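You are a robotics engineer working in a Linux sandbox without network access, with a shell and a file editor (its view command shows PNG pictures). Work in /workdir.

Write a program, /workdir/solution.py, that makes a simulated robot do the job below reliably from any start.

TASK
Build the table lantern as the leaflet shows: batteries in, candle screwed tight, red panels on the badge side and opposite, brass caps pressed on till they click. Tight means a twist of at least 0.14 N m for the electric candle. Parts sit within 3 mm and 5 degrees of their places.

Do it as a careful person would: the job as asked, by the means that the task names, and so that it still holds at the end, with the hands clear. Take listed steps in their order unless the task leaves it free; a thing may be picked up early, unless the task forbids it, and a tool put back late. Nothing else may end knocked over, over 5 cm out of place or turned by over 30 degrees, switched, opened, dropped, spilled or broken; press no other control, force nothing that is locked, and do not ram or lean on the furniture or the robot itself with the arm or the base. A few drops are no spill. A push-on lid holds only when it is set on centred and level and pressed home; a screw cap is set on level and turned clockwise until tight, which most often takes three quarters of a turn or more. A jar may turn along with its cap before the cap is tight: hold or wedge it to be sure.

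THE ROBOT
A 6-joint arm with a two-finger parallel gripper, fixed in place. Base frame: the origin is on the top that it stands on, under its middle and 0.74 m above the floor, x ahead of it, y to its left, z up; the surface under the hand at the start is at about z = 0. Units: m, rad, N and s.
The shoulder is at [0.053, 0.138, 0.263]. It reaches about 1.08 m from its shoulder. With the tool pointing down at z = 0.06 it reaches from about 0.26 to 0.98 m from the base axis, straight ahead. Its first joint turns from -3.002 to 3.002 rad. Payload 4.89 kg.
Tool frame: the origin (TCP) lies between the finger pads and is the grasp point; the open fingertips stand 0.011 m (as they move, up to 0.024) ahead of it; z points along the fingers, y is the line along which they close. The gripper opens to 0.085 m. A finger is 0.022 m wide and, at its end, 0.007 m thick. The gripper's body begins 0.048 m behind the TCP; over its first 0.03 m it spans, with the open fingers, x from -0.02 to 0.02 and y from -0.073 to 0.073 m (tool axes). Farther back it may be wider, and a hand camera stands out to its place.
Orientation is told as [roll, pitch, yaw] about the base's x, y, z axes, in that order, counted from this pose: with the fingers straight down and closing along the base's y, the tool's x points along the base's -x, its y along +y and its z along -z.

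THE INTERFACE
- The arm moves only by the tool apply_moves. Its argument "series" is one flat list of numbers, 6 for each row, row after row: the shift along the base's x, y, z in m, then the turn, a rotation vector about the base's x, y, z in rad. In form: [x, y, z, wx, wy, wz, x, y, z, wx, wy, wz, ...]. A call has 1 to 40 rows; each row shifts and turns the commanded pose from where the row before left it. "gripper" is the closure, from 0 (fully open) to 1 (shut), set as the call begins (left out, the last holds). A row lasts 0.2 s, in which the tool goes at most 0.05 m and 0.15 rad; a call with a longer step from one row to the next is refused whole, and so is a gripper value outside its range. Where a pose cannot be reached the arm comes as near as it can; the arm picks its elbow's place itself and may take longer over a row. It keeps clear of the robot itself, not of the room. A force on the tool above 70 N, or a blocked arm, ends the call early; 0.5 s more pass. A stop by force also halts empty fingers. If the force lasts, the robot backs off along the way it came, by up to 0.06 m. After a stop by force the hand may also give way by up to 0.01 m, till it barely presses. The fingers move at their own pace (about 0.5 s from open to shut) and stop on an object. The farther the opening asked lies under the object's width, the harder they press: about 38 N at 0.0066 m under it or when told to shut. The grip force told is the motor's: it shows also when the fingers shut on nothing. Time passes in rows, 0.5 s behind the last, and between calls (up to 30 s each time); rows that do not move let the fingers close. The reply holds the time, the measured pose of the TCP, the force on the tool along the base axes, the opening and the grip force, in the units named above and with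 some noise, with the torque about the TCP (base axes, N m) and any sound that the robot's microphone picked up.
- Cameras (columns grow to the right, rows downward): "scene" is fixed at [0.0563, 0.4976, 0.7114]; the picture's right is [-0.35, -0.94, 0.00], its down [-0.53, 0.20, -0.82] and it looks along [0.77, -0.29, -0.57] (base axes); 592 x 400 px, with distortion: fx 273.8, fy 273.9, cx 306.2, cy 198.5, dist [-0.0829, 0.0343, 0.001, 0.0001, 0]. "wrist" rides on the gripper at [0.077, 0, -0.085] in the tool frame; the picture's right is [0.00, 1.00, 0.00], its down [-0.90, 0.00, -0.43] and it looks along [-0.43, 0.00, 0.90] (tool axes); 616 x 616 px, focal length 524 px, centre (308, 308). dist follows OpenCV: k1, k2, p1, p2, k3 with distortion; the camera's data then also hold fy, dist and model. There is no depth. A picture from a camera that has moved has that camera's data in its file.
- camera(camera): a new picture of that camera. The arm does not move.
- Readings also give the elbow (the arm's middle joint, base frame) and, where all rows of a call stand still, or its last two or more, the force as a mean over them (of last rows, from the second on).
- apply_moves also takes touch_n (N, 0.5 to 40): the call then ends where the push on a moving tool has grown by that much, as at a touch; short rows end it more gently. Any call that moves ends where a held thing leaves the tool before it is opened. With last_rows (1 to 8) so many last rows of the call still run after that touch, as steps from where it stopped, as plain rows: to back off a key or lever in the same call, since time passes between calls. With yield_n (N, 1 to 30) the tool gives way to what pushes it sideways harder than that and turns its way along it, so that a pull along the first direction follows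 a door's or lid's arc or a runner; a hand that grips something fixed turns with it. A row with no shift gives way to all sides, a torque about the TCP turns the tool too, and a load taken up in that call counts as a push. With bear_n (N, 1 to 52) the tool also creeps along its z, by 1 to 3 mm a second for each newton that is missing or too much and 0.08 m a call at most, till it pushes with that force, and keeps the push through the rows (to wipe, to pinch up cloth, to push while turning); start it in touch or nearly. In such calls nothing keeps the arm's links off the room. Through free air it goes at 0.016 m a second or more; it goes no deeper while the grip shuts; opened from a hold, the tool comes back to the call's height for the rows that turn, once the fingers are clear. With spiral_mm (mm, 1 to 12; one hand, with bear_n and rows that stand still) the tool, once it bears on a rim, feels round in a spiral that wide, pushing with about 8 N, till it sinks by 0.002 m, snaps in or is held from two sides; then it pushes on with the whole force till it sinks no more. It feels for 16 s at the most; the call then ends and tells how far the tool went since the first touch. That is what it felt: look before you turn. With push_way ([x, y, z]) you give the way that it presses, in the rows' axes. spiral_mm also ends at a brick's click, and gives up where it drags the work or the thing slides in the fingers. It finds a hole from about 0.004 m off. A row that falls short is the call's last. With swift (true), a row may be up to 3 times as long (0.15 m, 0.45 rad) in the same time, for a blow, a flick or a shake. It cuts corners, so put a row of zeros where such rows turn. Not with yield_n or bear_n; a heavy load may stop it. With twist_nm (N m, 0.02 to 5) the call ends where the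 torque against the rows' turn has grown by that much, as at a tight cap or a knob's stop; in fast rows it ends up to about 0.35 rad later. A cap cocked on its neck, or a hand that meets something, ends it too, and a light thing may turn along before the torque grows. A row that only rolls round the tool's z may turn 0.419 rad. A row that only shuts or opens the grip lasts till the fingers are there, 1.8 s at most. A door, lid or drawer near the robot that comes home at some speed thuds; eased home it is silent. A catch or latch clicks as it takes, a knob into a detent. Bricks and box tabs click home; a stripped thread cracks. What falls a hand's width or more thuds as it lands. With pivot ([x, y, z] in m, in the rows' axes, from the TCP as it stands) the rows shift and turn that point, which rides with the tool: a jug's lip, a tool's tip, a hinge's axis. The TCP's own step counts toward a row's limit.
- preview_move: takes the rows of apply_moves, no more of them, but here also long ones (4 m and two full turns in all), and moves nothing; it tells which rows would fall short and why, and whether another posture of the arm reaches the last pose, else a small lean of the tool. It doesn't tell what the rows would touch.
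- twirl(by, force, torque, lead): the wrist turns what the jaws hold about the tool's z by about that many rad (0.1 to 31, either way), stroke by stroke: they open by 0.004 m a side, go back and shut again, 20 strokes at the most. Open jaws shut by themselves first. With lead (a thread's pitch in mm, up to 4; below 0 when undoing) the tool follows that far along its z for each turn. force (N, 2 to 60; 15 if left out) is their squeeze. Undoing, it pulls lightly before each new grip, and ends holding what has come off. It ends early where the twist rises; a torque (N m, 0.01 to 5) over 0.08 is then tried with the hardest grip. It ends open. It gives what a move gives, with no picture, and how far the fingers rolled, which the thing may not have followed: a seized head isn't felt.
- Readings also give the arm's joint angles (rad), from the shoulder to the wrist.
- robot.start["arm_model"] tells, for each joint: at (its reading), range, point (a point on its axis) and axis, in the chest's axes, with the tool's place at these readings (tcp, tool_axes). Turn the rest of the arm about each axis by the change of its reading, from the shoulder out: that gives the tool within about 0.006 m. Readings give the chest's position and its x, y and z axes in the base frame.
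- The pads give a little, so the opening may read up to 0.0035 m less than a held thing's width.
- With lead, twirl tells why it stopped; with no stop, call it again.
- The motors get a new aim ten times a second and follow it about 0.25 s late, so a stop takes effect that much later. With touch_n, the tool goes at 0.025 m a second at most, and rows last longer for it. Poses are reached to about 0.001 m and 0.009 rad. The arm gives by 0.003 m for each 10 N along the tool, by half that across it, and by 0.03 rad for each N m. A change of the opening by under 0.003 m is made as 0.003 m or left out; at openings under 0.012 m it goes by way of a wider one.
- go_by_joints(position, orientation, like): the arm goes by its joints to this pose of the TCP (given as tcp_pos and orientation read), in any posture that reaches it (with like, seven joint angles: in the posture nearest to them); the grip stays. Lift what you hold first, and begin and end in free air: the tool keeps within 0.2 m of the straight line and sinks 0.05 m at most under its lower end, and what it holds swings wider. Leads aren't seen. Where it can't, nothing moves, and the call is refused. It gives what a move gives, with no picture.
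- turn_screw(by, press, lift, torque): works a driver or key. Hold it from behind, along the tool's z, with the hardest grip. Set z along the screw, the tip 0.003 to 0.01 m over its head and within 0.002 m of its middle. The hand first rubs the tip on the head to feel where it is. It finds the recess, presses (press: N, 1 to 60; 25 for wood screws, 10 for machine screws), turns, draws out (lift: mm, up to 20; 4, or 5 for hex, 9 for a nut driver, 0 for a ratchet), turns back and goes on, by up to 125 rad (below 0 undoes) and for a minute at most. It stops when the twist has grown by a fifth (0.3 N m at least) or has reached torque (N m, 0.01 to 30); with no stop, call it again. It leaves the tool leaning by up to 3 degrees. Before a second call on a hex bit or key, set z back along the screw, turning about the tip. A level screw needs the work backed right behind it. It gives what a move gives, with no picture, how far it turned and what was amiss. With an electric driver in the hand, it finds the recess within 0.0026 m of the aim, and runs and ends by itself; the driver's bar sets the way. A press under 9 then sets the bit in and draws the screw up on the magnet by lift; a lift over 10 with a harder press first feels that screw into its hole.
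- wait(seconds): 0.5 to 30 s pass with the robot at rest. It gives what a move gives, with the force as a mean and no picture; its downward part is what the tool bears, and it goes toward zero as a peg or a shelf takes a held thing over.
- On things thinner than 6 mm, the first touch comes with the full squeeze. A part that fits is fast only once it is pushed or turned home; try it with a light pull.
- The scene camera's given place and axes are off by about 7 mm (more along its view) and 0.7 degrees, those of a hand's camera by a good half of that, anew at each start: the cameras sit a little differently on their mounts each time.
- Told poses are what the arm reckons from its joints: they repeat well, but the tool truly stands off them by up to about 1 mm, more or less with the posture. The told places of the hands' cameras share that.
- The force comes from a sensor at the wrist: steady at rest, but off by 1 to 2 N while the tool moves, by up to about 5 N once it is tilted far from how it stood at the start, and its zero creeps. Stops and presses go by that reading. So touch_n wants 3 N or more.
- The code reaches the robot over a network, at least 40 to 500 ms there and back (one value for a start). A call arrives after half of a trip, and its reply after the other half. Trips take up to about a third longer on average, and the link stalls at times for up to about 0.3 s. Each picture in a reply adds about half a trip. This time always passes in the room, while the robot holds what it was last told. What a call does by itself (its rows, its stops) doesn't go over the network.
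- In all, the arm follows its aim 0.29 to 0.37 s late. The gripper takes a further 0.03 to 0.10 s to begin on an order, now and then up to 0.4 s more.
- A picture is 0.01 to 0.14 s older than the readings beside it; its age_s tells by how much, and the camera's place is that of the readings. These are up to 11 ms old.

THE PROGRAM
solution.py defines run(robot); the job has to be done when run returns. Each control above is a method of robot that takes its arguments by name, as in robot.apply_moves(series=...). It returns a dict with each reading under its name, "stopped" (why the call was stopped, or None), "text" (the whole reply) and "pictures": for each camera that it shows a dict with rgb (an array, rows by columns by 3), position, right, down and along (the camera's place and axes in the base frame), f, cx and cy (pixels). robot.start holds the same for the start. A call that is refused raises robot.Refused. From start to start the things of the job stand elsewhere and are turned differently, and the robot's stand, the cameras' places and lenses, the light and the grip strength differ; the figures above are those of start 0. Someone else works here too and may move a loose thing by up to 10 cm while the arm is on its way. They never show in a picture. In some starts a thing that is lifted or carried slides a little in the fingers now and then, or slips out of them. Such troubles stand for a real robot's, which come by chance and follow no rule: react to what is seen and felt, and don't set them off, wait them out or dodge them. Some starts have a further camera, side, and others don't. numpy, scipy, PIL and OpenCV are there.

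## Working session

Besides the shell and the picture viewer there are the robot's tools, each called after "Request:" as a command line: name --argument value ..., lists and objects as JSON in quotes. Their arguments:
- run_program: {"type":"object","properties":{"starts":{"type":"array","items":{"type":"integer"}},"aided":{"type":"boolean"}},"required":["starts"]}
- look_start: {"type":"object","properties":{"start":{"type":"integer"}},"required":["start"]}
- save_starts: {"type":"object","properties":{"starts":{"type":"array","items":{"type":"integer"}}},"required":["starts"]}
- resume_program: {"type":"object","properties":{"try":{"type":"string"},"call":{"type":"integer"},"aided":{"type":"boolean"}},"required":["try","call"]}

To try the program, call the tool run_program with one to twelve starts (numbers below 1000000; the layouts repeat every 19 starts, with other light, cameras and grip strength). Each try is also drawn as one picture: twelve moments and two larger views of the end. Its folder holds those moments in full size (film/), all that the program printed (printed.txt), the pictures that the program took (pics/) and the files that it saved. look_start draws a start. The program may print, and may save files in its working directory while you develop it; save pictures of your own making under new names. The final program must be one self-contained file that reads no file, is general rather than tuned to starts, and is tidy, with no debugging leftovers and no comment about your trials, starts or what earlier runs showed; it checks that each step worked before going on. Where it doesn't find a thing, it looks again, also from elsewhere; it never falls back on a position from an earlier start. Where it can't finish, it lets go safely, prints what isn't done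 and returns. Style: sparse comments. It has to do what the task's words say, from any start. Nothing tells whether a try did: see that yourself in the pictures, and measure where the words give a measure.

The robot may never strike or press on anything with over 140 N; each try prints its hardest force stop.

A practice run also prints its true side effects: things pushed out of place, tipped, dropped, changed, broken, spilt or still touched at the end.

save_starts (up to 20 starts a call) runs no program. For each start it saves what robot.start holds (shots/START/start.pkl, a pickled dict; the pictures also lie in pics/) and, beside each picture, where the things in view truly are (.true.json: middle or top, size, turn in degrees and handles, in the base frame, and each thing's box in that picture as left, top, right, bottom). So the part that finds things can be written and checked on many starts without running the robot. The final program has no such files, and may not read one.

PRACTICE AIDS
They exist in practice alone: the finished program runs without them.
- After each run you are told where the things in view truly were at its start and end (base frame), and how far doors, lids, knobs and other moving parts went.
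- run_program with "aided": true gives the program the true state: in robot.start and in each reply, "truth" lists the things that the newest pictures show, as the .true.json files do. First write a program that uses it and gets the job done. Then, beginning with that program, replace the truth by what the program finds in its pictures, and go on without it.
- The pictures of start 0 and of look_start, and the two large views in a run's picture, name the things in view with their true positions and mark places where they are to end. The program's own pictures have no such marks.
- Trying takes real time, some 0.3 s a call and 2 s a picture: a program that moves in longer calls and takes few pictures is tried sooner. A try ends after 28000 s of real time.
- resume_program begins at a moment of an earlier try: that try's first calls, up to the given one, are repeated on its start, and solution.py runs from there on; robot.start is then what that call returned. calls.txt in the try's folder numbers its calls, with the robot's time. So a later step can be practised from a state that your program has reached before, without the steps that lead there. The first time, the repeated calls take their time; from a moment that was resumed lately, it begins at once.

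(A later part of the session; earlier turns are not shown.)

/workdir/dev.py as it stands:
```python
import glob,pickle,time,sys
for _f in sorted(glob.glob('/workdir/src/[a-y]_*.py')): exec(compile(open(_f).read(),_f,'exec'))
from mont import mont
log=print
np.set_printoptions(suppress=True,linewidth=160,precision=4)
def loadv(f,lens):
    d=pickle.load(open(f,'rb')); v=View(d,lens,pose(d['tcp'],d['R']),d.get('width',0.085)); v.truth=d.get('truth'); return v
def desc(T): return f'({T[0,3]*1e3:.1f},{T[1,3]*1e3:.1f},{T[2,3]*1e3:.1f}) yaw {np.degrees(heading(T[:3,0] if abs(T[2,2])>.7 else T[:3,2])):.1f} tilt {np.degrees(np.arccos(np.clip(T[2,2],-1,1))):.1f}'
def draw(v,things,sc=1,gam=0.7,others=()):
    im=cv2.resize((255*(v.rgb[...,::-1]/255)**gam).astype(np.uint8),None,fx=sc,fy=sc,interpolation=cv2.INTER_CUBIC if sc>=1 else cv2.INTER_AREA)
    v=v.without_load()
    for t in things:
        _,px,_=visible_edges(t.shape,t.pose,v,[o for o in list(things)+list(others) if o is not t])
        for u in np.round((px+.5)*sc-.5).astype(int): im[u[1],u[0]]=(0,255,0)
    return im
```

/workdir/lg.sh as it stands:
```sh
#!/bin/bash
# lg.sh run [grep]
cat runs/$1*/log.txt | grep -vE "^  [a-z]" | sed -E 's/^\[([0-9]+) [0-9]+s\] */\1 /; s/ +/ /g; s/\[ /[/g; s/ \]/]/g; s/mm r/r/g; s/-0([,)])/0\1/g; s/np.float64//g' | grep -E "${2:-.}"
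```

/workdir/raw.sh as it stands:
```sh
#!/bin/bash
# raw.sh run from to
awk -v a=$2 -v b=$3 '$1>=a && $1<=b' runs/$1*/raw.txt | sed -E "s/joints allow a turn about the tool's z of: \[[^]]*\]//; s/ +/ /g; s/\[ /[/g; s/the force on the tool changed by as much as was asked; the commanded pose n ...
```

```bash
cd /workdir; for d in runs/025*; do echo $d; ./lg.sh ${d#runs/} 'SETBACK|END|Error'; done
```

```text
runs/025_start38
39 SETBACK the fingers missed the cap
48 SETBACK the fingers missed the cap
369 SETBACK the cap has shifted
379 SETBACK the cap has to be taken anew
398 SETBACK the cap does not go into its seat
411 SETBACK the cap does not go into its seat
424 SETBACK the cap does not go into its seat
424 END 1.16e+03 103
runs/025_start39
106 SETBACK the lantern does not show where it was
463 SETBACK the cap does not go into its seat
484 END 1.24e+03 102
runs/025_start40
107 SETBACK stopped in row 5: the held thing left the tool; the commanded pose is now the measured one
107 SETBACK the candle slipped out of the fingers
120 SETBACK the lantern does not show where it was
137 SETBACK the lantern does not show where it was
368 SETBACK the cap has shifted
444 SETBACK the cap is not home
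473 SETBACK a cap is not to be found
494 SETBACK a cap is not to be found
494 END 1.12e+03 102
runs/025_start42
115 SETBACK the lantern does not show where it was
353 SETBACK a cap is not to be found
422 SETBACK no free way for the arm
423 SETBACK no free way for the arm
424 SETBACK no free way for the arm
425 SETBACK no free way for the arm
426 SETBACK no free way for the arm
426 END 998 96.5
runs/025_start43
361 SETBACK the cap is not where it was
443 SETBACK the cap is not home
486 SETBACK the cap does not go into its seat
520 END 1.48e+03 105
runs/025_start44
105 SETBACK no free way for the arm
105 SETBACK no free way for the arm
105 SETBACK no free way for the arm
105 SETBACK no free way for the arm
105 SETBACK no free way for the arm
105 SETBACK no free way for the arm
105 SETBACK no free way for the arm
105 END 235 77.6
runs/025_start45
32 SETBACK the lantern does not show where it was
148 SETBACK the lantern does not show where it was
286 SETBACK stopped in row 4: the force on the tool passed its limit at 81 N (the readings are from after the stop); the commanded pose is now the measured one
289 SETBACK the lantern does not show where it was
301 SETBACK the panel is not home
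330 SETBACK a panel is not to be found
351 SETBACK a panel is not to be found
351 END 837 102
runs/025_start46
318 SETBACK the fingers missed the strip
327 SETBACK the fingers missed the strip
414 SETBACK the cap has shifted
472 SETBACK stopped in row 9: the held thing left the tool; the commanded pose is now the measured one
472 SETBACK the cap slipped out of the fingers
515 SETBACK the cap is not home
528 END 1.2e+03 108
```

```bash
cd /workdir && ./lg.sh 025_start45 | awk '$1>=272 && $1<=301'; ./raw.sh 025_start45 278 288; ls runs/025_start45/v2[789]*
```

```text
272 push [-0.5 -0.34 140.82] [-5.8 -2.9 11.6]
273 push [0.6 -0.44 137.72] [-5.5 -1.8 11.1]
274 push [-0.4 0.26 134.92] [-4.6 -3. 9.8]
275 push [-0.1 0.16 132.02] [-5.4 -3. 8.8]
276 push [0.3 -0.14 129.52] [-4.7 -1.6 9.9]
277 push [-0.2 -0.44 127.22] [-4.9 -2. 9.]
278 push [0.4 -0.14 124.82] [-4.5 -2.4 9.7]
279 push [-0.1 0.16 122.62] [-4.9 -3.1 9.8]
280 push [-0.1 0.36 120.32] [-6.3 -3.2 10.9]
281 push [-0.5 0.26 118.22] [-6.3 -3.6 12.4]
286 SETBACK stopped in row 4: the force on the tool passed its limit at 81 N (the readings are from after the stop); the commanded pose is now the measured one
289 lantern d(0.6,-0.7,0.0)r(0,0,-4) 0.139 587
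289 SETBACK the lantern does not show where it was
292 find lantern (728.6,-345.1,19.9) yaw 22.6 tilt 0.0 0.323 757
294 find lantern (727.1,-346.4,19.9) yaw -68.0 tilt 0.0 0.3 1540
296 find lantern (729.4,-349.1,19.9) yaw 21.1 tilt 0.0 0.681 2211
299 lantern d(0.2,0.2,-0.0)r(0,0,1) 0.579 479
300 PRESS panel 0 -7.01
300 pressed False -7.01
301 SETBACK the panel is not home
278 1 [0.12 0.27 -2.5 ] {} t 713.9 [703.4 -307.2 295.4] [0.004,0.0,-2.642] F [-4.5,-2.4,9.7] M [0.16,-0.16,-0.01] w 0.0048 28.3| 
279 1 [-0.24 0.09 -2.5 ] {} t 715.1 [702.9 -306.9 293.2] [0.004,-0.002,-2.644] F [-4.9,-3.1,9.8] M [0.16,-0.19,-0.04] w 0.0048 28.2| 
280 1 [0.06 -0.09 -2.5 ] {} t 716.2 [702.9 -306.7 290.9] [0.004,-0.002,-2.644] F [-6.3,-3.2,10.9] M [0.19,-0.32,0.01] w 0.0048 28.1| 
281 1 [0.06 -0.21 -2.5 ] {} t 717.3 [702.5 -306.8 288.8] [0.004,-0.002,-2.644] F [-6.3,-3.6,12.4] M [0.2,-0.24,-0.01] w 0.0048 28.5| 
282 2 [-0.52 -0.8 6.87 -0.4 -9.43 1.1 ] {} t 718.7 [701.5 -307.5 290.1] [0.005,-0.01,-2.644] F [-4.5,-2.1,3.0] M [-0.09,0.19,-0.01] w 0.0048 28.1| 
283 2 [0. 0. 0. ] {'gripper': 0.8494117647058823} t 720.7 [701.6 -307.9 290.1] [0.008,-0.01,-2.644] F [-1.1,0.2,0.8] M [-0.01,-0.14,-0.02] w 0.0127 0.0| mean force: [-1.94,-0.48,1.06] 
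284 4 [-0.65 -0.51 51.3 -7.33 5.12 0.02] {} t 722.4 [702.4 -306.9 341.3] [0.008,-0.012,-2.644] F [-0.8,0.3,1.1] M [-0.04,-0.12,-0.03] w 0.0127 0.0| 
285 2 [0. 0. 0. ] {'gripper': 1.0} t 724.0 [702.4 -307. 341.2] [0.008,-0.01,-2.644] F [-0.7,-0.1,0.7] M [0.03,-0.09,-0.04] w 0.0 24.9| mean force: [-0.81,0.25,0.8] 
286 4 [1.11 0.24 -125.39 12.11 -4.43 104.04] {} t 725.5 [704.1 -317. 306.8] [0.026,-0.002,-2.595] F [-4.9,-2.3,3.3] M [0.06,-0.06,0.01] w 0.0 0.0 stopped in row 4: the force on the tool passed its limit at 81 N (the readings are from after the stop); the commanded pose is now the measured one | stops so far: 1,the hardest at 81 N stopped in row 4: the force on the tool passed its limit at 81 N (the readings are from after the stop); the commanded pose is now the measured one
287 2 [0. 0. 0. ] {'gripper': 1.0} t 726.8 [703.6 -317.7 309. ] [0.028,-0.004,-2.596] F [-5.3,-2.6,5.3] M [0.07,-0.09,0.02] w 0.0 0.0| mean force: [-5.25,-2.58,5.12] stops so far: 1,the hardest at 81 N
288 4 [-1.12 9.95 -90.9 22.92 12.45 55.06] {} t 728.6 [698.5 -313.7 243.5] [0.005,-0.009,-2.543] F [-24.1,-11.9,54.6] M [0.26,0.51,-0.01] w 0.0 0.2| stops so far: 1,the hardest at 81 N
runs/025_start45/v289.pkl
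runs/025_start45/v292.pkl
runs/025_start45/v294.pkl
runs/025_start45/v296.pkl
runs/025_start45/v299.pkl
```

```bash
cd /workdir && ./lg.sh 025_start45 | awk '$1>=140 && $1<=272' | grep -v twist; ls runs/025_start45/v2[56]*
```

```text
141 confirm d(0.0,0.1,-1.0)r(5,0,0) 0.598 130
143 gripped 0.048 d(-1.1,-0.4,0.3)r(0,-1,-6) [-0.8 -0.1 2.] 30.6
144 PUT 2 [-0.39 0.99 1.35 2.5 2.56 -1.76]
148 hold d(0.5,0.3,0.0)r(2,-1,4) 0.528 120 | slid d(1.5,0.3,-1.7)r(3,22,4) 0.531 116
148 lantern d(-0.3,-0.1,0.0)r(0,0,-1) 0.874 22
148 SETBACK the lantern does not show where it was
150 find lantern (731.3,-358.5,19.9) yaw 28.6 tilt 0.0 0.922 152
152 find lantern (731.3,-358.5,19.9) yaw 28.5 tilt 0.0 0.907 292
152 PUT 2 [-0.39 0.99 1.35 2.5 2.56 -1.76]
155 hold d(-0.2,0.3,0.0)r(1,0,1) 0.545 120 | slid d(0.8,0.3,-1.7)r(1,23,2) 0.562 116
155 lantern d(-0.4,0.5,-0.0)r(0,0,0) 0.868 24
156 enter d(-0.6,1.0,0.6)r(3,-3,0) [-0.9 1.5 1.7]
161 lantern d(-0.1,-0.1,-0.2)r(0,0,0) 0.782 324
163 gripped 0.0472 d(-0.5,-0.0,-0.6)r(2,0,-6) [2.4 1.9 1.9] 30.4
164 SCREW 5.8 0.03 [1.9 2.8 1.3]
168 SCREW 11.6 0.05 [3.7 -0.1 0.4]
175 SCREW 12.5 0.23 [-1. 0. 0.3]
177 TAKE post (589.8,-147.5,24.4) yaw 90.0 tilt 0.0 8.04e-05 [-0.52 0.31 1.94 2.25 1.57 1.05]
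180 confirm d(0.1,0.3,0.0)r(0,0,-2) 0.826 145
182 gripped 0.0179 d(-0.1,0.4,-0.4)r(2,-4,-2) [-0.6 -0.7 1.2] 30.9
183 PUT 4 [-0.63 0.95 0.82 1.78 1.57 0.44]
186 hold d(0.3,-0.1,0.1)r(-1,-3,0) 0.761 121 | slid d(0.3,-0.1,0.1)r(-1,-3,0) 0.761 121
186 lantern d(-0.1,0.8,-0.1)r(0,0,-1) 0.709 227
187 enter d(-0.5,-0.1,8.6)r(1,1,5) [-0.5 -0.7 0.9]
188 home d(-1.0,0.0,-0.3)r(1,1,5) [-0.5 0.5 1.7]
190 TAKE post (589.8,-92.7,24.6) yaw -179.8 tilt 0.0 0.000248 [-0.42 0.28 1.98 2.26 1.57 -2.]
193 confirm d(0.3,0.1,0.0)r(0,-1,-2) 0.775 145
195 gripped 0.0179 d(0.7,-0.2,-0.4)r(1,-1,-2) [-0.2 0.3 1.2] 30.2
196 PUT 3 [-0.77 0.78 1.13 1.92 1.57 0.31]
199 hold d(-0.6,-0.0,-0.1)r(-2,-3,0) 0.739 121 | slid d(-0.1,-0.0,-0.6)r(-3,-5,0) 0.724 121
199 lantern d(-0.3,-0.2,-0.0)r(0,0,0) 0.743 264
200 enter d(-0.0,0.2,9.9)r(0,0,2) [-0.6 -0.6 0.5]
201 home d(0.2,-0.2,-0.4)r(0,0,2) [-1.1 0.1 1.4]
203 TAKE post (589.5,-37.5,24.6) yaw 0.4 tilt 0.1 0.00176 [-0.33 0.27 2. 2.26 1.57 -1.9]
206 confirm d(0.1,-0.2,0.0)r(-1,-1,-1) 0.712 100
208 gripped 0.0179 d(0.2,0.0,-0.7)r(-1,0,2) [-0.2 0. 1.5] 30.9
209 PUT 5 [-0.56 0.71 1.27 1.98 1.57 0.51]
212 hold d(-0.8,-0.1,-0.2)r(0,-3,0) 0.752 76 | slid d(-0.3,-0.1,-0.7)r(0,-5,0) 0.77 74
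212 lantern d(-0.2,-0.1,0.1)r(0,0,-1) 0.815 187
213 enter d(0.0,0.9,9.2)r(5,0,0) [-0.3 0.9 0.3]
214 home d(-0.0,0.8,-0.2)r(5,-2,0) [-0.6 -0.3 1.7]
216 TAKE post (589.5,17.5,25.0) yaw 0.3 tilt 0.1 0.000434 [-0.22 0.27 2. 2.26 1.57 -0.23]
219 confirm d(-0.0,-0.1,0.0)r(0,0,0) 0.822 100
221 gripped 0.0179 d(0.2,0.0,-0.6)r(3,-1,2) [-0.8 -0.5 1.4] 30.5
222 PUT 6 [-0.71 0.56 1.53 2.08 1.57 0.36]
225 hold d(0.1,-0.1,-0.0)r(1,-2,0) 0.749 78 | slid d(0.1,-0.1,-0.1)r(1,-2,0) 0.762 76
225 lantern d(0.1,0.2,-0.0)r(0,0,1) 0.718 214
226 enter d(0.8,0.1,9.0)r(-1,-5,0) [-0.5 -0.6 1.3]
227 home d(1.6,0.2,0.1)r(-1,-6,0) [-0.7 0.4 1.]
229 TAKE panel (630.2,-662.1,23.9) yaw 179.7 tilt 2.9 0.0499 [-1.02 1.15 0.55 1.66 1.54 2.12]
232 confirm d(0.1,0.2,0.0)r(2,0,5) 0.881 120
234 gripped 0.0048 d(-0.1,0.4,-0.8)r(-1,-2,1) [-0.3 0.9 1.] 27.5
235 PUT 7 [-0.7 0.87 1.02 1.89 1.57 -1.2]
238 hold d(-0.0,0.0,0.3)r(0,-2,-2) 0.939 120 | slid d(-0.0,0.0,0.4)r(0,-3,-2) 0.942 120
238 lantern d(0.0,0.0,-0.1)r(0,0,0) 0.731 666
239 enter d(-0.0,0.1,137.5)r(0,-2,4) [-0.7 -0.4 0.4]
240 home d(0.1,-0.3,-0.4)r(0,-2,4) [-1.1 -0.3 2.]
242 TAKE panel (629.2,-609.0,24.0) yaw 180.0 tilt 1.8 0.0318 [-0.99 0.99 0.87 1.83 1.55 2.15]
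245 confirm d(-0.6,-1.7,-0.1)r(-15,0,1) 0.89 120
247 gripped 0.0048 d(0.9,0.1,-0.7)r(-2,2,4) [-0.8 -0.5 1.1] 28.6
248 PUT 8 [-0.6 0.83 1.09 1.93 1.57 -2.67]
252 hold d(0.6,0.4,-0.1)r(0,11,1) 0.831 124 | slid d(0.6,0.4,-0.1)r(0,11,1) 0.825 124
252 lantern d(0.1,-0.1,-0.1)r(0,0,-1) 0.798 692
253 enter d(-0.0,-0.6,138.2)r(-4,-1,-4) [-0.9 0.2 0.2]
254 home d(-0.6,-0.8,0.5)r(-3,3,-3) [-0.6 -0.1 1.5]
256 TAKE panel (630.1,-554.1,23.9) yaw 179.6 tilt 1.9 0.0328 [-0.95 0.88 1.07 1.93 1.55 2.2]
260 confirm d(0.3,-1.6,-0.0)r(-13,0,7) 0.858 120
262 gripped 0.0048 d(0.1,0.3,0.4)r(1,1,1) [-0.2 0.9 0.4] 28.8
263 PUT 9 [-0.64 0.65 1.43 2.08 1.57 2.01]
266 hold d(0.3,0.0,-0.1)r(-1,12,0) 0.627 120 | slid d(0.5,-0.0,-3.2)r(-1,-10,0) 0.71 109
266 lantern d(0.2,0.3,-0.0)r(0,0,-1) 0.775 712
267 enter d(-0.4,0.9,146.3)r(3,8,2) [-1.4 0. 0.6]
268 home d(1.1,1.2,143.8)r(4,-2,3) [-3.7 -0.8 0.]
269 push [0.5 -0.14 143.02] [-3.2 -1.5 2.]
270 push [-0.2 0.16 142.82] [-3.9 -2.4 5.7]
271 push [0.1 -0.14 142.52] [-4.6 -1.7 8.7]
272 push [-0.5 -0.34 140.82] [-5.8 -2.9 11.6]
runs/025_start45/v252.pkl
runs/025_start45/v260.pkl
runs/025_start45/v266.pkl
```

```bash
cd /workdir && python3 sv.py 025_start45 252 266 -o; ./raw.sh 025_start45 262 268
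```

```text
262 2 [0. 0. 0. ] {'gripper': 1.0} t 687.4 [629.9 -558.2 139.6] [-0.047,0.002,3.14] F [-0.2,0.9,0.4] M [0.0,-0.03,0.01] w 0.0048 28.8| mean force: [-0.16,0.56,0.53] 
263 6 [-0.02 -1.39 29.97 ] {} t 689.5 [630.2 -559.1 170.3] [-0.045,0.002,3.14] F [-0.3,0.7,-0.4] M [-0.06,-0.02,-0.04] w 0.0048 28.2| 
264 15 [73.24 251.91 198.73 -44.81 -12.25 497.95] {} t 693.7 [703.6 -306.9 368.7] [0.002,-0.002,-2.643] F [-1.3,0.0,0.6] M [0.02,-0.2,-0.02] w 0.0048 28.1| mean force: [-1.06,0.36,0.2] 
265 4 [-0.03 -0.02 -19. 0.16 -0.1 -0.03] {'touch_n': 6} t 695.4 [703.5 -307. 349.8] [0.002,-0.002,-2.643] F [-0.4,0.0,0.5] M [0.01,-0.05,-0.02] w 0.0048 28.1| 
267 21 [0. 0.32 -41.13 -4.77 10.57 -1.5 ] {'touch_n': 10} t 700.9 [702.8 -307.8 316.9] [0.002,-0.002,-2.643] F [-1.4,0.0,0.6] M [-0.01,-0.08,-0.02] w 0.0048 28.6 stopped in row 21: TOUCH 
268 34 [0. 0. -154.24 -0. 0. -0. ] {'touch_n': 10} t 702.5 [702.6 -308.1 314.4] [0.003,-0.012,-2.642] F [-3.7,-0.8,0.0] M [-0.17,0.05,-0.02] w 0.0048 28.5 stopped in row 4: TOUCH 
```

View /workdir/v/a.png

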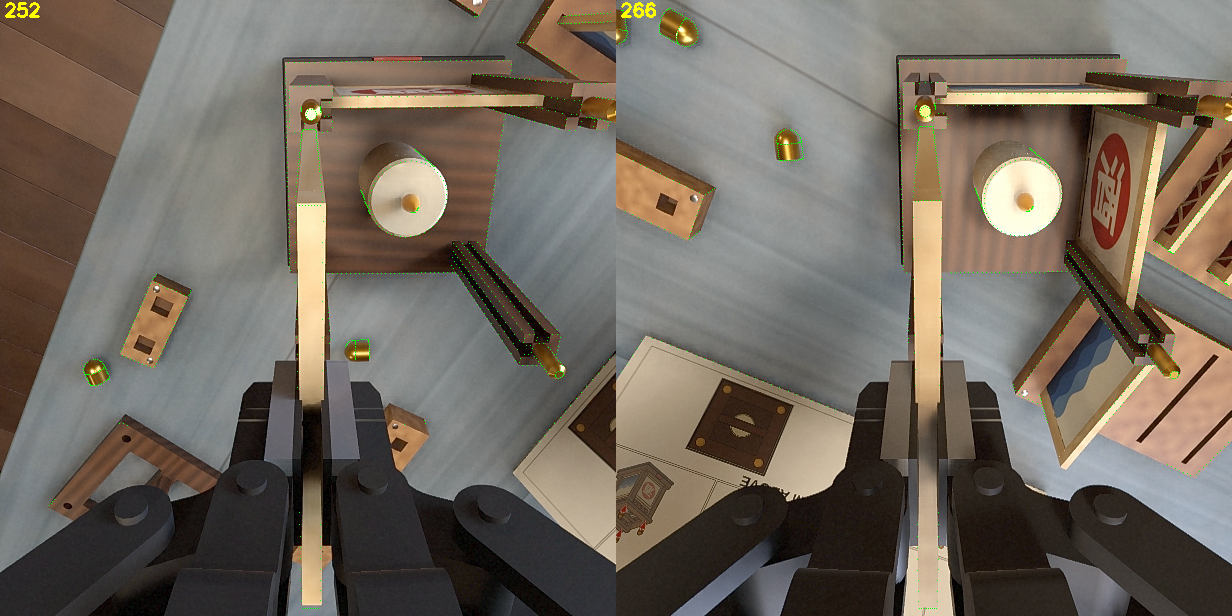

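```bash
cd /workdir && ./lg.sh 025_start38 | awk '$1>=33 && $1<=62 || $1>=360 && $1<=400' | cut -c1-150; ./raw.sh 025_start38 37 39; cat shots/1/pics/*wrist*.true.json | head -c 600
```

```text
34 felt base (538.1,70.7,0.0) yaw 45.0 tilt 0.1 [0.66 0.83 -0.83] [1.35 -5.83 4.67]
34 
34 TAKE cap (450.2,172.8,9.0) yaw -88.8 tilt 90.0 2.5 [0.08 0.46 2.39 2.85 1.57 -2.27]
37 confirm d(0.0,0.4,-0.0)r(13,0,0) 0.645 68
39 SETBACK the fingers missed the cap
43 search cap [('(450.4,174.6,9.0) yaw -90.5 tilt 90.0', 0.64), ('(448.9,165.7,0.0) yaw 0.0 tilt 0.0', 0.48), ('(444.7,165.7,9.0) yaw 0.5 tilt 90.0', 
43 TAKE cap (450.4,174.6,9.0) yaw -90.5 tilt 90.0 2.72 [-0.09 0.47 2.26 2.46 1.32 -2.43]
46 confirm d(0.0,0.4,0.3)r(8,0,0) 0.658 67
48 SETBACK the fingers missed the cap
52 search cap [('(450.3,174.5,9.0) yaw -90.5 tilt 90.0', 0.6), ('(447.8,165.4,0.0) yaw 0.0 tilt 0.0', 0.41), ('(457.7,166.1,9.0) yaw -178.8 tilt 90.0'
52 TAKE cap (450.3,174.5,9.0) yaw -90.5 tilt 90.0 2.73 [-0.09 0.47 2.26 2.46 1.32 0.71]
55 confirm d(0.0,0.1,-0.2)r(-10,0,0) 0.646 70
57 gripped 0.0232 d(-0.1,-0.3,-1.6)r(0,1,0) [0.5 -1.8 3.] 42.3
58 DOWN (701.0,164.8,9.0) yaw 30.0 tilt 90.0
62 TAKE battery (580.3,-55.5,0.0) yaw 0.0 tilt 0.0 0 [-0.37 0.51 2.1 2.61 1.57 -0.37]
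360 push [0.53 -0.12 1.8] [0.7 -0.9 5.]
361 push [0.63 0.18 1.5] [0.1 -1. 11.4]
362 push [0.73 -0.32 1.4] [-0.1 -0.4 16.2]
363 push [1.03 0.28 1.2] [-0.4 -0.6 21.1]
364 push [0.83 0.08 0.3] [-0.5 -0.1 25.9]
365 pressed True 0.981
366 TAKE cap (656.2,430.7,0.0) yaw 0.0 tilt 0.0 0.315 [0.44 0.89 1.41 2.3 1.57 0.44]
369 confirm d(1.8,-1.0,0.0)r(0,0,0) 0.377 54
369 rival (652.5,422.2,9.0) yaw 67.1 tilt 90.0 0.581
369 SETBACK the cap has shifted
369 TAKE cap (652.5,422.2,9.0) yaw 67.1 tilt 90.0 0.814 [0.45 0.9 1.4 2.3 1.57 2.42]
372 confirm d(0.0,-0.1,0.2)r(-18,0,0) 0.659 66
374 gripped 0.0176 d(-0.3,1.2,-0.7)r(3,5,-3) [0.1 -0.6 0.5] 43.1
375 DOWN (724.8,241.0,9.0) yaw 60.0 tilt 90.0
379 SETBACK the cap has to be taken anew
379 TAKE cap (724.8,241.0,9.0) yaw 60.0 tilt 90.0 0.814 [0.17 0.86 1.48 2.34 1.57 2.27]
382 confirm d(0.0,4.1,-0.2)r(6,0,0) 0.656 66
384 gripped 0.0173 d(0.1,1.3,-0.2)r(-2,4,-6) [0.2 -0.2 0.8] 43.1
385 PUT 17 [-0.41 0.98 1.11 0.51 0.94 -0.]
388 hold d(-0.6,0.1,0.0)r(0,8,0) 0.699 39 | slid d(-0.6,0.1,0.1)r(0,8,0) 0.7 39
388 lantern d(-0.3,-3.2,-0.1)r(0,0,9) 0.541 194
389 enter d(1.3,0.3,10.5)r(1,5,0) [2.4 -2.7 0.8]
391 hold d(0.1,0.2,0.0)r(0,6,0) 0.772 37 | slid d(-0.1,0.2,0.4)r(0,-4,0) 0.796 37
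391 lantern d(0.2,0.1,-0.0)r(0,0,2) 0.55 198
392 enter d(1.5,0.4,10.5)r(8,5,-2) [2.4 -3.1 1.]
393 spiral d(-1.4,-0.1,10.5)r(0,7,-11) [2.5 -3.7 9.7]
395 hold d(-0.5,-0.2,-0.0)r(0,1,0) 0.836 39 | slid d(-0.4,-0.2,-0.1)r(0,2,0) 0.834 39
395 lantern d(-0.3,-1.1,-0.0)r(0,0,-3) 0.54 198
396 enter d(-0.5,0.0,10.3)r(6,1,9) [2.4 -3. 0.3]
397 spiral d(-3.1,-0.1,10.3)r(-2,-2,-4) [2.5 -3.6 5.8]
398 SETBACK the cap does not go into its seat
398 PUT 17 [-0.41 0.98 1.09 0.51 0.94 0.01]
38 16 [-0.27 0.01 -65.13 0.17 0.16 13.24] {'touch_n': 6} t 126.5 [450. 163.8 39.3] [0.0,0.005,2.355] F [-0.1,-0.1,-0.1] M [0.04,-0.01,0.0] w 0.0328 0.1 stopped in row 14: TOUCH 
39 6 [0. 0. 50.95 ] {} t 128.7 [449.2 163.9 89.9] [0.0,0.005,2.355] F [-0.1,0.2,-0.2] M [0.0,0.0,0.0] w 0.0328 0.1| 
{"time_s": 0.0, "things": [{"name": "lantern base", "centre": [0.68, -0.32, 0.048], "size": [0.156, 0.156, 0.055], "yaw": 90.0, "tilt": 0, "foot_top_z": [0.02, 0.075], "box": [0, 339, 21, 512]}, {"name": "lantern battery", "centre": [0.893, 0.029, 0.045], "size": [0.014, 0.014, 0.05], "yaw": -117.0, "tilt": 0, "foot_top_z": [0.02, 0.071], "box": [342, 580, 359, 616]}, {"name": "lantern battery", "centre": [0.862, -0.25, 0.045], "size": [0.014, 0.014, 0.05], "yaw": 68.0, "tilt": 0, "foot_top_z": [0.02, 0.071]}, {"name": "grooved post", "centre": [0.59, -0.148, 0.122], "size": [0.018, 0.018, 0.1
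```

```bash
cd /workdir && python3 sv.py 025_start38 37 388 391 369:150,150,300 -o; for s in 39 40 43 46; do echo $s; ./lg.sh 025_start$s | awk '/TAKE frame/{f=1} f' | grep -E 'PUT|enter|spiral|PRESS|pressed|SETBACK| lantern' | cut -c1-64 | tr '\n' ';'; echo; done
```

```text
39
318 PUT 15 [-0.67 0.53 1.37 1.9 1.57 -2.24];321 lantern d(0.1,-0.5,0.0)r(0,0,-1) 0.547 397;322 enter d(0.7,-0.2,11.1)r(-5,0,3) [0.5 -0.4 -0.4];331 PUT 19 [-1.13 1.04 0.92 0.39 0.6 -0.];334 lantern d(0.7,0.2,0.1)r(0,0,5) 0.561 356;335 enter d(-0.5,-0.6,1.3)r(11,-2,4) [-3.2 4.3 0.5];340 lantern d(-1.1,0.0,0.2)r(0,0,-7) 0.554 518;341 PRESS cap 0 2.1;345 pressed True 0.701;364 PUT 18 [-0.49 0.36 2.15 3.22 1.96 -2.73];368 lantern d(0.1,-0.2,0.1)r(0,0,0) 0.619 614;370 lantern d(0.2,0.1,-0.1)r(0,0,0) 0.602 514;371 enter d(1.0,-0.8,9.4)r(2,5,4) [1. 0.5 0.1];373 lantern d(-0.0,-0.2,-0.1)r(0,0,0) 0.605 517;374 enter d(1.0,-1.1,9.4)r(2,7,3) [1.3 -0.3 -0.9];375 spiral d(1.1,0.9,9.0)r(3,8,-1) [1.4 -0.2 6.3];377 lantern d(0.8,0.1,-0.0)r(0,0,2) 0.522 499;379 lantern d(-0.5,-0.1,-0.3)r(0,0,-4) 0.53 503;381 lantern d(-0.0,-0.0,-0.3)r(0,0,0) 0.53 502;382 enter d(0.6,0.2,0.0)r(0,-4,9) [1. -0.2 -1.2];387 lantern d(0.6,-0.2,-0.2)r(0,0,7) 0.496 418;388 PRESS cap 0 1.9;392 pressed True 0.697;410 PUT 17 [-0.39 0.54 1.81 3.03 2.02 -2.65];414 lantern d(-0.1,0.3,-0.1)r(0,0,-1) 0.565 277;416 lantern d(-0.1,-0.0,-0.2)r(0,0,0) 0.545 333;417 enter d(0.4,-1.1,8.5)r(1,1,-6) [1.5 -0.1 -1.1];419 lantern d(-0.1,0.1,-0.1)r(0,0,0) 0.564 330;420 enter d(0.2,-0.4,-1.0)r(1,1,-5) [1.4 -0.4 0.5];425 lantern d(0.1,-0.1,-0.1)r(0,0,-1) 0.528 446;426 PRESS cap 0 1.9;431 pressed True 0.9;448 PUT 16 [-0.89 1. 0.65 1.1 0.95 0.76];451 lantern d(-0.1,0.2,-0.5)r(0,0,1) 0.538 445;453 lantern d(-0.5,0.2,-0.4)r(0,0,0) 0.549 427;454 enter d(0.3,0.5,9.7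)r(0,-2,-4) [-0.7 1. 1.6];456 lantern d(0.0,0.1,-0.3)r(0,0,-1) 0.574 427;457 enter d(0.2,0.3,9.7)r(4,0,-3) [-0.7 0.5 1.9];458 spiral d(2.1,1.0,9.5)r(5,4,-13) [-1.4 1.6 8.6];460 lantern d(-0.2,0.3,-0.3)r(0,0,-2) 0.55 412;461 enter d(0.1,0.6,9.2)r(0,-3,13) [-1.4 0.7 1.6];462 spiral d(2.0,1.6,9.4)r(-2,1,2) [-1.4 1.2 8.8];463 SETBACK the cap does not go into its seat;463 PUT 16 [-0.53 0.65 1.36 2.3 2.02 -2.17];466 lantern d(0.1,-0.4,0.1)r(0,0,2) 0.751 115;467 enter d(-0.8,0.0,9.3)r(-2,1,-3) [0.5 -0.3 -0.3];469 lantern d(0.4,0.1,0.1)r(0,0,-1) 0.783 110;470 enter d(-0.5,-0.1,9.3)r(0,-1,-2) [0.2 -0.4 0.3];471 spiral d(-1.4,-3.1,-1.7)r(0,29,-3) [-0.2 -0.3 6.8];476 lantern d(-0.2,-0.4,0.1)r(0,0,6) 0.645 468;477 PRESS cap 0 2.43;482 pressed True 1.03;
40
358 PUT 15 [-0.71 0.56 1.33 1.88 1.57 1.33];361 lantern d(0.0,0.4,-0.0)r(0,0,2) 0.498 353;362 enter d(1.1,1.4,10.7)r(-3,-3,0) [-0.1 0.6 -1.];368 SETBACK the cap has shifted;374 PUT 17 [-1.15 1.05 0.91 0.38 0.68 -0.];377 lantern d(0.8,-0.8,-0.2)r(0,0,-1) 0.527 341;378 enter d(1.0,1.0,10.0)r(-6,8,3) [-1.4 3.1 0.1];380 lantern d(-0.1,0.1,-0.3)r(0,0,0) 0.55 345;381 enter d(0.8,1.0,10.1)r(0,6,1) [-1.7 2.6 -0.1];382 spiral d(1.9,2.1,10.0)r(-3,4,3) [-2.2 3.7 9.4];384 lantern d(-0.3,-0.6,-0.5)r(0,0,2) 0.551 347;385 enter d(-0.2,0.3,1.0)r(3,2,3) [-1.4 3.3 1.4];390 lantern d(-0.4,0.7,0.3)r(0,0,-1) 0.533 433;391 PRESS cap 0 1.7;398 pressed True 0.698;405 PUT 16 [-0.44 0.86 0.89 1.11 2.09 -0.59];408 lantern d(-0.2,0.5,0.2)r(0,0,-1) 0.587 252;409 enter d(0.1,-0.4,-0.4)r(2,-5,1) [1.4 -0.3 2.9];414 lantern d(0.3,-0.3,-0.2)r(0,0,2) 0.566 530;415 PRESS cap 0 1.8;419 pressed True 0.692;426 PUT 19 [-0.83 0.96 0.73 1.14 0.95 0.77];429 lantern d(-0.5,-0.5,-0.0)r(0,0,1) 0.689 64;431 lantern d(-0.5,-0.4,-0.0)r(0,0,-3) 0.688 167;432 enter d(0.4,-0.0,7.3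)r(-2,-3,3) [-0.8 0.9 1.2];442 lantern d(0.9,1.5,-0.0)r(0,0,1) 0.533 481;443 PRESS cap 0 -7.7;443 pressed False -7.7;444 SETBACK the cap is not home;473 SETBACK a cap is not to be found;494 SETBACK a cap is not to be found;
43
292 PUT 15 [-0.72 0.38 1.59 1.97 1.57 2.3];295 lantern d(-0.1,0.0,-0.2)r(0,0,1) 0.65 416;296 enter d(0.5,0.7,11.1)r(1,-8,4) [1.6 -0.3 -0.5];305 PUT 18 [-1.17 1.01 0.97 0.41 0.77 0.];308 lantern d(-0.3,0.5,0.1)r(0,0,4) 0.567 348;309 enter d(0.3,0.2,1.8)r(-4,4,-4) [3.7 3.3 0.7];314 lantern d(-0.0,0.0,-0.1)r(0,0,-6) 0.558 576;315 PRESS cap 0 2.2;321 pressed True 0.887;328 PUT 16 [-0.43 0.95 0.7 0.93 1.96 -0.41];331 lantern d(0.8,-0.3,-0.4)r(0,0,2) 0.569 522;333 lantern d(-0.2,-0.0,-0.3)r(0,0,0) 0.602 534;334 enter d(0.8,-0.3,-0.7)r(1,-8,-4) [1.7 -1.1 1.4];339 lantern d(-0.3,0.2,-0.2)r(0,0,1) 0.571 412;340 PRESS cap 0 2.1;347 pressed True 0.894;361 SETBACK the cap is not where it was;381 PUT 17 [-1.02 0.12 2.43 3.13 0.98 2.43];384 lantern d(-0.6,-0.1,-0.2)r(0,0,0) 0.625 617;386 lantern d(0.2,-0.0,-0.3)r(0,0,0) 0.659 522;387 enter d(-1.0,0.8,9.7)r(4,4,-1) [0.8 0.8 -0.1];389 lantern d(0.2,-0.2,-0.3)r(0,0,0) 0.643 507;390 enter d(-0.8,0.7,9.8)r(2,2,-1) [1. 0.2 -0.3];391 spiral d(-1.9,1.8,-0.4)r(6,19,13) [1. 0.9 1.1];396 lantern d(0.2,-0.4,-0.2)r(0,0,0) 0.519 427;397 PRESS cap 0 2.2;402 pressed True 0.999;419 PUT 19 [-0.91 0.88 0.85 1.11 1.03 0.62];422 lantern d(0.2,0.0,0.0)r(0,0,-4) 0.51 445;424 lantern d(0.4,-0.5,0.0)r(0,0,-8) 0.485 439;425 enter d(-0.0,0.3,11.9)r(2,2,-1) [2.5 2.4 1.7];427 lantern d(0.1,0.3,0.0)r(0,0,0) 0.514 447;428 enter d(-0.0,-0.2,12.0)r(2,3,0) [2.8 2.3 2.];429 spiral d(-0.1,-2.3,11.8)r(6,2,-11) [4. 1.8 7.4];431 lantern d(-0.3,0.7,0.2)r(0,0,5) 0.517 441;433 lantern d(-0.1,0.0,0.2)r(0,0,1) 0.524 442;435 lantern d(0.6,0.3,0.0)r(0,0,-1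) 0.531 440;436 enter d(0.3,-1.3,2.1)r(-4,2,13) [3.1 2.3 0.9];441 lantern d(-0.4,-0.4,0.2)r(0,0,7) 0.46 492;442 PRESS cap 0 -7.3;442 pressed False -7.3;443 SETBACK the cap is not home;467 PUT 19 [-0.91 0.88 0.85 1.11 1.04 0.62];470 lantern d(-0.0,0.1,0.1)r(0,0,-3) 0.519 446;472 lantern d(0.3,0.0,0.1)r(0,0,-2) 0.52 451;473 enter d(-0.6,0.1,11.7)r(0,0,5) [2.3 2.1 1.4];475 lantern d(0.2,-0.1,0.0)r(0,0,-6) 0.516 451;476 enter d(-1.0,0.1,11.8)r(3,4,2) [2.6 1.5 1.5];477 spiral d(-0.9,-2.3,11.8)r(8,5,-14) [3.6 1. 9.5];479 lantern d(-0.2,0.2,0.0)r(0,0,6) 0.511 434;481 lantern d(0.1,0.0,0.1)r(0,0,0) 0.529 439;483 lantern d(0.1,-0.0,0.2)r(0,0,0) 0.535 439;484 enter d(-0.3,-0.2,11.6)r(-8,-1,17) [2.7 1.3 1.8];485 spiral d(-0.2,-1.9,11.6)r(-1,0,9) [3.5 0.9 9.3];486 SETBACK the cap does not go into its seat;486 PUT 19 [-0.88 0.43 1.73 2.47 1.14 2.21];489 lantern d(-0.8,0.3,0.1)r(0,0,4) 0.67 92;491 lantern d(0.1,-0.0,0.2)r(0,0,2) 0.705 86;493 lantern d(-0.0,-0.4,0.1)r(0,0,0) 0.708 91;494 enter d(-0.5,-0.0,11.5)r(3,7,-1) [1.9 1.1 -0.1];496 lantern d(-0.1,0.9,0.1)r(0,0,0) 0.628 76;498 lantern d(-0.4,0.4,0.0)r(0,0,-1) 0.612 75;500 lantern d(-0.9,0.8,-0.0)r(0,0,-2) 0.602 79;501 enter d(-0.4,0.5,4.7)r(-2,6,-3) [1.5 1.1 -0.1];512 lantern d(-1.2,1.8,0.1)r(0,0,-3) 0.381 140;513 PRESS cap 0 3.31;518 pressed True 1.93;
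46
357 PUT 15 [-0.64 0.51 1.4 1.92 1.57 0.01];360 lantern d(0.2,0.6,0.0)r(0,0,0) 0.547 375;361 enter d(-0.1,-1.4,11.3)r(1,1,3) [-0.7 -0.2 -2.1];370 PUT 18 [-1.08 0.95 1.1 0.48 0.69 -0.];373 lantern d(-0.6,1.3,0.1)r(0,0,-1) 0.458 156;374 enter d(-1.3,-0.3,1.2)r(-2,4,0) [-0.3 3.5 7.8];379 lantern d(0.3,-1.7,0.0)r(0,0,-1) 0.44 423;380 PRESS cap 0 2.2;386 pressed True 1.1;393 PUT 19 [-1.07 1.07 0.85 0.36 0.41 0.01];396 lantern d(-0.2,1.7,0.1)r(0,0,-2) 0.47 205;397 enter d(-1.1,-0.7,1.5)r(0,4,3) [1.2 3.4 7.4];402 lantern d(0.1,-1.4,0.0)r(0,0,1) 0.437 437;403 PRESS cap 0 2.2;410 pressed True 0.799;414 SETBACK the cap has shifted;431 PUT 17 [-0.8 0.33 2.13 3.02 0.96 2.4];434 lantern d(0.4,-0.8,0.2)r(0,0,3) 0.631 225;436 lantern d(-0.2,-0.2,0.1)r(0,0,-1) 0.567 279;437 enter d(-0.2,-1.1,8.3)r(2,6,-1) [0.2 0.8 -0.1];439 lantern d(-0.0,0.3,0.0)r(0,0,-1) 0.579 274;440 enter d(-0.1,-1.0,7.7)r(0,4,1) [0.5 0.8 -1.];446 lantern d(0.6,0.0,-0.0)r(0,0,4) 0.539 555;447 PRESS cap 0 2.2;454 pressed True 1.01;471 PUT 16 [-0.31 0.81 1.12 1.84 2.37 -1.46];472 SETBACK stopped in row 9: the held thing left the tool; the ;472 SETBACK the cap slipped out of the fingers;482 PUT 16 [-0.31 0.81 1.12 1.85 2.37 -1.46];485 lantern d(-0.1,0.3,-0.1)r(0,0,-4) 0.516 402;487 lantern d(0.1,-0.0,0.4)r(0,0,4) 0.527 391;488 enter d(-0.4,-0.6,7.2)r(-3,9,-1) [-0.5 0.3 -1.7];500 lantern d(-0.4,0.1,0.2)r(0,0,-6) 0.463 482;501 PRESS cap 0 5.3;514 pressed False 4.59;515 SETBACK the cap is not home;518 lantern d(-0.2,-0.1,0.3)r(0,0,1) 0.459 475;519 PRESS cap 0 2.1;526 pressed True 1.09;
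```

View /workdir/v/a.png

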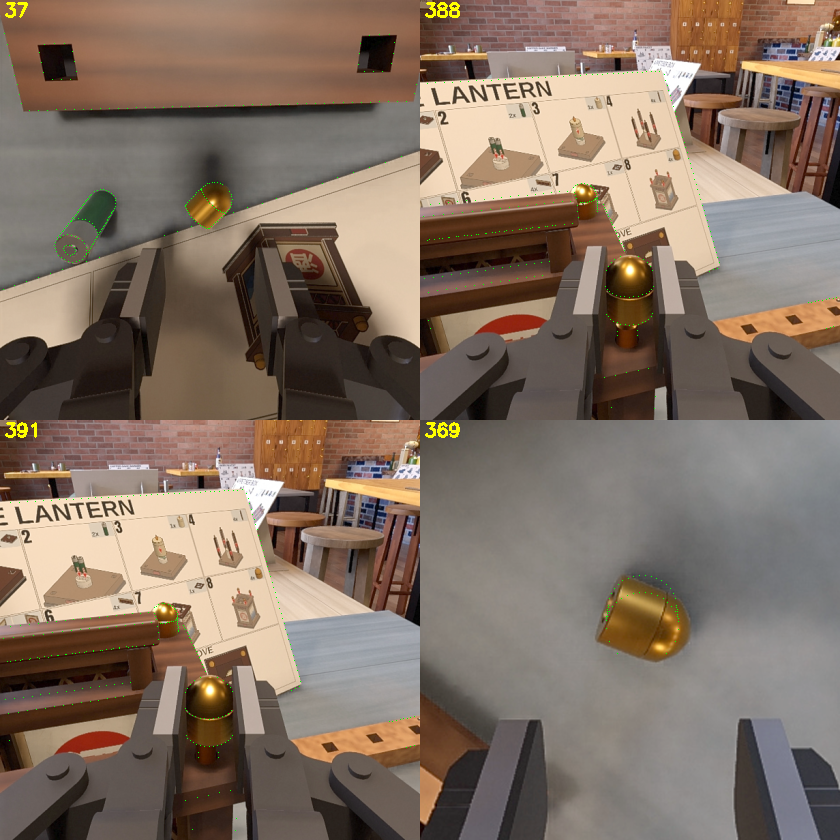

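```bash
cd /workdir && for s in 39 43 46; do echo $s; ./lg.sh 025_start$s | awk '/TAKE frame/{f=1} f' | grep -E 'PUT|hold' | cut -c1-110 | sed -E 's/PUT ([0-9]+).*/PUT \1/' | head -22; done;  python3 sv.py 025_start39 368:208,330,200 414:208,330,200 451:208,330,200 466:208,330,200 025_start43/422:208,330,200 435:208,330,200 025_start40/431:208,330,200 025_start46/487:208,330,200 -o
```

```text
39
318 PUT 15
321 hold d(-0.0,0.1,0.3)r(7,5,1) 0.732 227 | slid d(-0.0,0.1,0.3)r(7,5,1) 0.733 227
331 PUT 19
334 hold d(0.2,-0.0,0.1)r(0,14,0) 0.636 46 | slid d(-0.0,-0.2,0.3)r(0,33,0) 0.662 53
364 PUT 18
368 hold d(-0.1,-0.4,0.0)r(1,4,0) 0.781 29 | slid d(-4.4,-0.2,4.1)r(0,279,0) 0.978 16
370 hold d(-0.4,0.2,-0.0)r(0,-3,0) 0.952 16 | slid d(6.0,0.1,-10.4)r(0,-20,0) 0.973 16
373 hold d(0.3,-0.3,0.0)r(0,1,0) 0.96 16 | slid d(-1.8,-0.3,3.6)r(0,1,0) 0.941 17
377 hold d(-0.1,-0.1,-0.0)r(0,-2,0) 0.965 16 | slid d(0.1,0.0,0.0)r(0,-20,0) 0.977 16
379 hold d(0.0,0.1,0.0)r(0,-1,0) 0.966 16 | slid d(0.0,0.1,0.0)r(0,0,0) 0.966 16
381 hold d(-0.0,0.0,-0.0)r(0,0,0) 0.968 16 | slid d(0.5,-0.0,-0.9)r(0,0,0) 0.967 16
410 PUT 17
414 hold d(-0.1,-0.6,0.0)r(1,1,0) 0.731 29 | slid d(-4.4,-0.4,4.1)r(0,259,0) 0.979 16
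416 hold d(0.1,0.1,0.0)r(0,0,0) 0.977 16 | slid d(4.4,0.1,-7.9)r(0,20,0) 0.983 16
419 hold d(-0.3,0.1,-0.0)r(0,-2,0) 0.983 16 | slid d(4.9,0.1,-8.7)r(0,0,0) 0.984 16
448 PUT 16
451 hold d(0.1,0.1,0.0)r(0,0,0) 0.681 31 | slid d(-3.7,0.2,3.4)r(0,279,0) 0.985 16
453 hold d(-0.3,0.1,-0.0)r(0,-2,0) 0.969 16 | slid d(-0.0,0.1,0.0)r(0,-20,0) 0.978 17
456 hold d(0.0,0.1,0.0)r(0,0,0) 0.971 16 | slid d(0.0,0.1,0.0)r(0,0,0) 0.971 16
460 hold d(0.1,-0.1,0.0)r(0,0,0) 0.963 16 | slid d(-1.8,-0.2,3.5)r(0,-17,0) 0.967 17
463 PUT 16
466 hold d(0.2,-0.3,0.0)r(0,1,0) 0.952 16 | slid d(6.2,-0.4,-10.3)r(0,0,0) 0.965 16
43
292 PUT 15
295 hold d(0.1,-0.1,0.0)r(2,0,-1) 0.725 234 | slid d(0.0,-0.1,0.0)r(2,1,-1) 0.725 233
305 PUT 18
308 hold d(0.6,-0.3,0.1)r(0,12,0) 0.658 52 | slid d(0.7,-0.3,-0.0)r(0,34,0) 0.686 52
328 PUT 16
331 hold d(0.8,0.2,0.0)r(0,-2,0) 0.607 29 | slid d(-3.9,0.5,3.2)r(-1,56,0) 0.84 16
333 hold d(-0.6,0.2,-0.0)r(0,-5,0) 0.894 11 | slid d(-0.6,-0.1,0.8)r(0,200,0) 0.9 16
381 PUT 17
384 hold d(0.1,0.1,0.0)r(0,2,0) 0.821 29 | slid d(-4.2,-0.1,4.3)r(0,260,0) 0.99 16
386 hold d(-0.0,-0.0,-0.0)r(0,-1,0) 0.973 16 | slid d(0.5,0.0,-0.9)r(0,-160,0) 0.981 16
389 hold d(-0.2,0.1,-0.0)r(0,-2,0) 0.969 16 | slid d(1.6,0.1,-2.5)r(0,-160,0) 0.977 16
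419 PUT 19
422 hold d(0.6,0.1,0.1)r(0,2,0) 0.792 29 | slid d(-2.8,-0.1,2.8)r(0,280,0) 0.982 16
424 hold d(-0.3,0.1,-0.0)r(0,0,0) 0.942 16 | slid d(2.1,0.2,-3.4)r(0,-20,0) 0.972 16
427 hold d(-0.0,0.1,-0.0)r(0,1,0) 0.958 16 | slid d(1.2,0.1,-1.6)r(0,-18,0) 0.971 16
431 hold d(0.1,-0.0,0.0)r(0,2,0) 0.909 16 | slid d(-1.7,-0.1,3.7)r(0,-17,0) 0.965 16
433 hold d(-0.1,-0.1,-0.0)r(0,1,0) 0.9 16 | slid d(-0.5,0.0,0.9)r(0,-180,0) 0.97 16
435 hold d(-0.2,-0.3,-0.0)r(0,-1,0) 0.815 16 | slid d(-4.0,-0.3,7.0)r(0,-179,0) 0.947 17
467 PUT 19
470 hold d(0.5,0.1,0.0)r(0,-1,0) 0.765 29 | slid d(-2.9,-0.1,2.8)r(0,280,0) 0.982 16
472 hold d(-0.1,-0.3,-0.0)r(0,-1,0) 0.926 17 | slid d(0.5,-0.1,-0.9)r(0,-179,0) 0.969 16
475 hold d(0.1,0.3,0.0)r(0,0,0) 0.962 16 | slid d(-3.4,0.2,6.2)r(0,-1,0) 0.953 17
46
357 PUT 15
360 hold d(0.2,-0.1,0.2)r(3,-1,1) 0.694 219 | slid d(0.2,-0.1,0.3)r(3,0,1) 0.699 219
370 PUT 18
373 hold d(-0.1,0.3,0.0)r(0,10,0) 0.601 37 | slid d(-0.1,0.3,-0.0)r(0,31,0) 0.605 37
393 PUT 19
396 hold d(0.1,-0.0,0.1)r(0,15,0) 0.566 40 | slid d(0.1,-0.0,-0.0)r(0,48,0) 0.594 40
431 PUT 17
434 hold d(0.3,0.1,0.0)r(0,1,0) 0.625 30 | slid d(-4.1,0.2,4.3)r(0,302,0) 0.979 16
436 hold d(0.2,-0.2,0.0)r(0,1,0) 0.953 16 | slid d(0.9,-0.2,-1.8)r(0,19,0) 0.972 16
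439 hold d(-0.1,0.3,-0.0)r(0,-2,0) 0.95 16 | slid d(0.9,0.3,-1.8)r(0,-2,0) 0.953 16
471 PUT 16
482 PUT 16
485 hold d(0.1,0.2,0.0)r(0,-1,0) 0.652 31 | slid d(-4.9,0.2,6.0)r(0,305,0) 0.909 16
487 hold d(-0.2,0.0,-0.0)r(0,-2,0) 0.893 16 | slid d(4.2,0.0,-7.9)r(0,-2,0) 0.909 16
```

View /workdir/v/a.png

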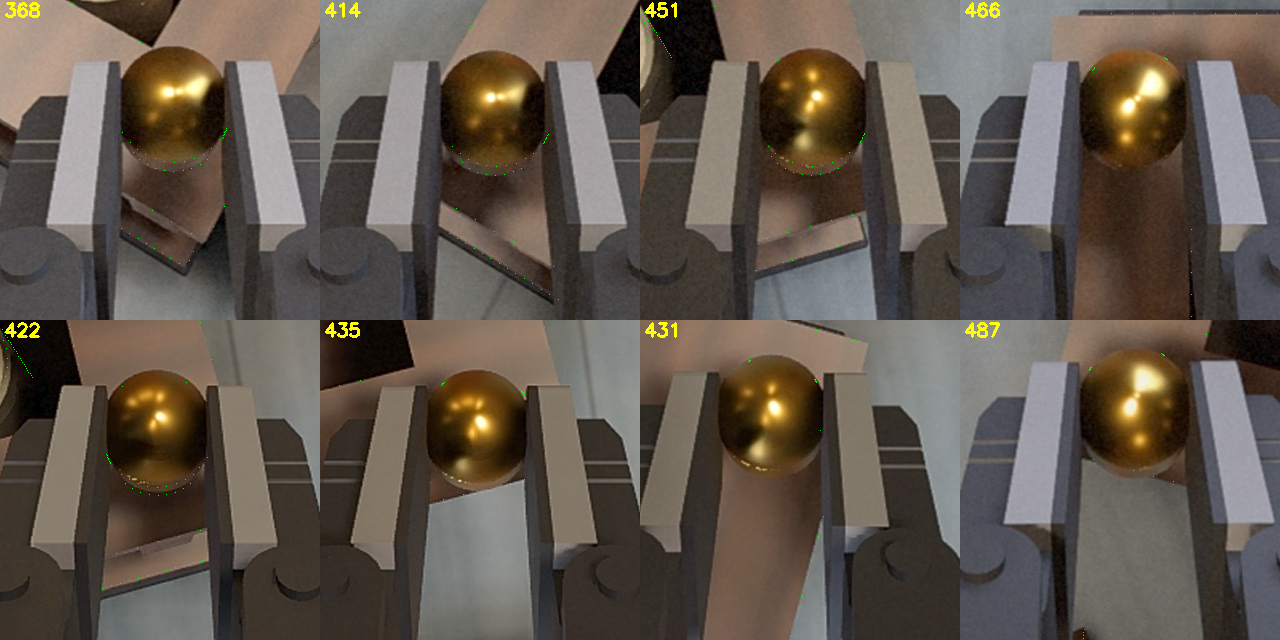

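```bash
cd /workdir && cat > hd.py <<'EOF'
from sv import *
import re,os
def holdset(pat=('022','024','025')):
    out=[]
    for p in pat:
        for d in sorted(glob.glob(f'runs/{p}*')):
            fresh=False
            for l in open(d+'/log.txt'):
                m=re.match(r'\[(\d+) \d+s\]\s+(\w+) (\w+)?',l)
                if not m: continue
                if m[2]=='TAKE': fresh=True; kind=m[3]
                if m[2]=='hold' and fresh: out.append((kind,d[5:],int(m[1]))); fresh=False
    return out
if __name__=='__main__':
    S=holdset(); print(collections.Counter(k for k,_,_ in S)); print([f'{r}/{n}' for k,r,n in S if k=='candle'])
EOF
python3 hd.py; python3 sv.py 024_start20/105:130,250,366 025_start45/148:130,250,366 025_start45/266:250,80,140 252:250,80,140 024_start20/261 247 -o
```

```text
Counter({'post': 40, 'panel': 38, 'strip': 32, 'battery': 24, 'cap': 22, 'candle': 11, 'frame': 8})
['022_start22/148', '024_start20/105', '024_start21/110', '024_start23/109', '025_start38/126', '025_start39/106', '025_start40/120', '025_start42/106', '025_start43/100', '025_start45/148', '025_start46/128']
```

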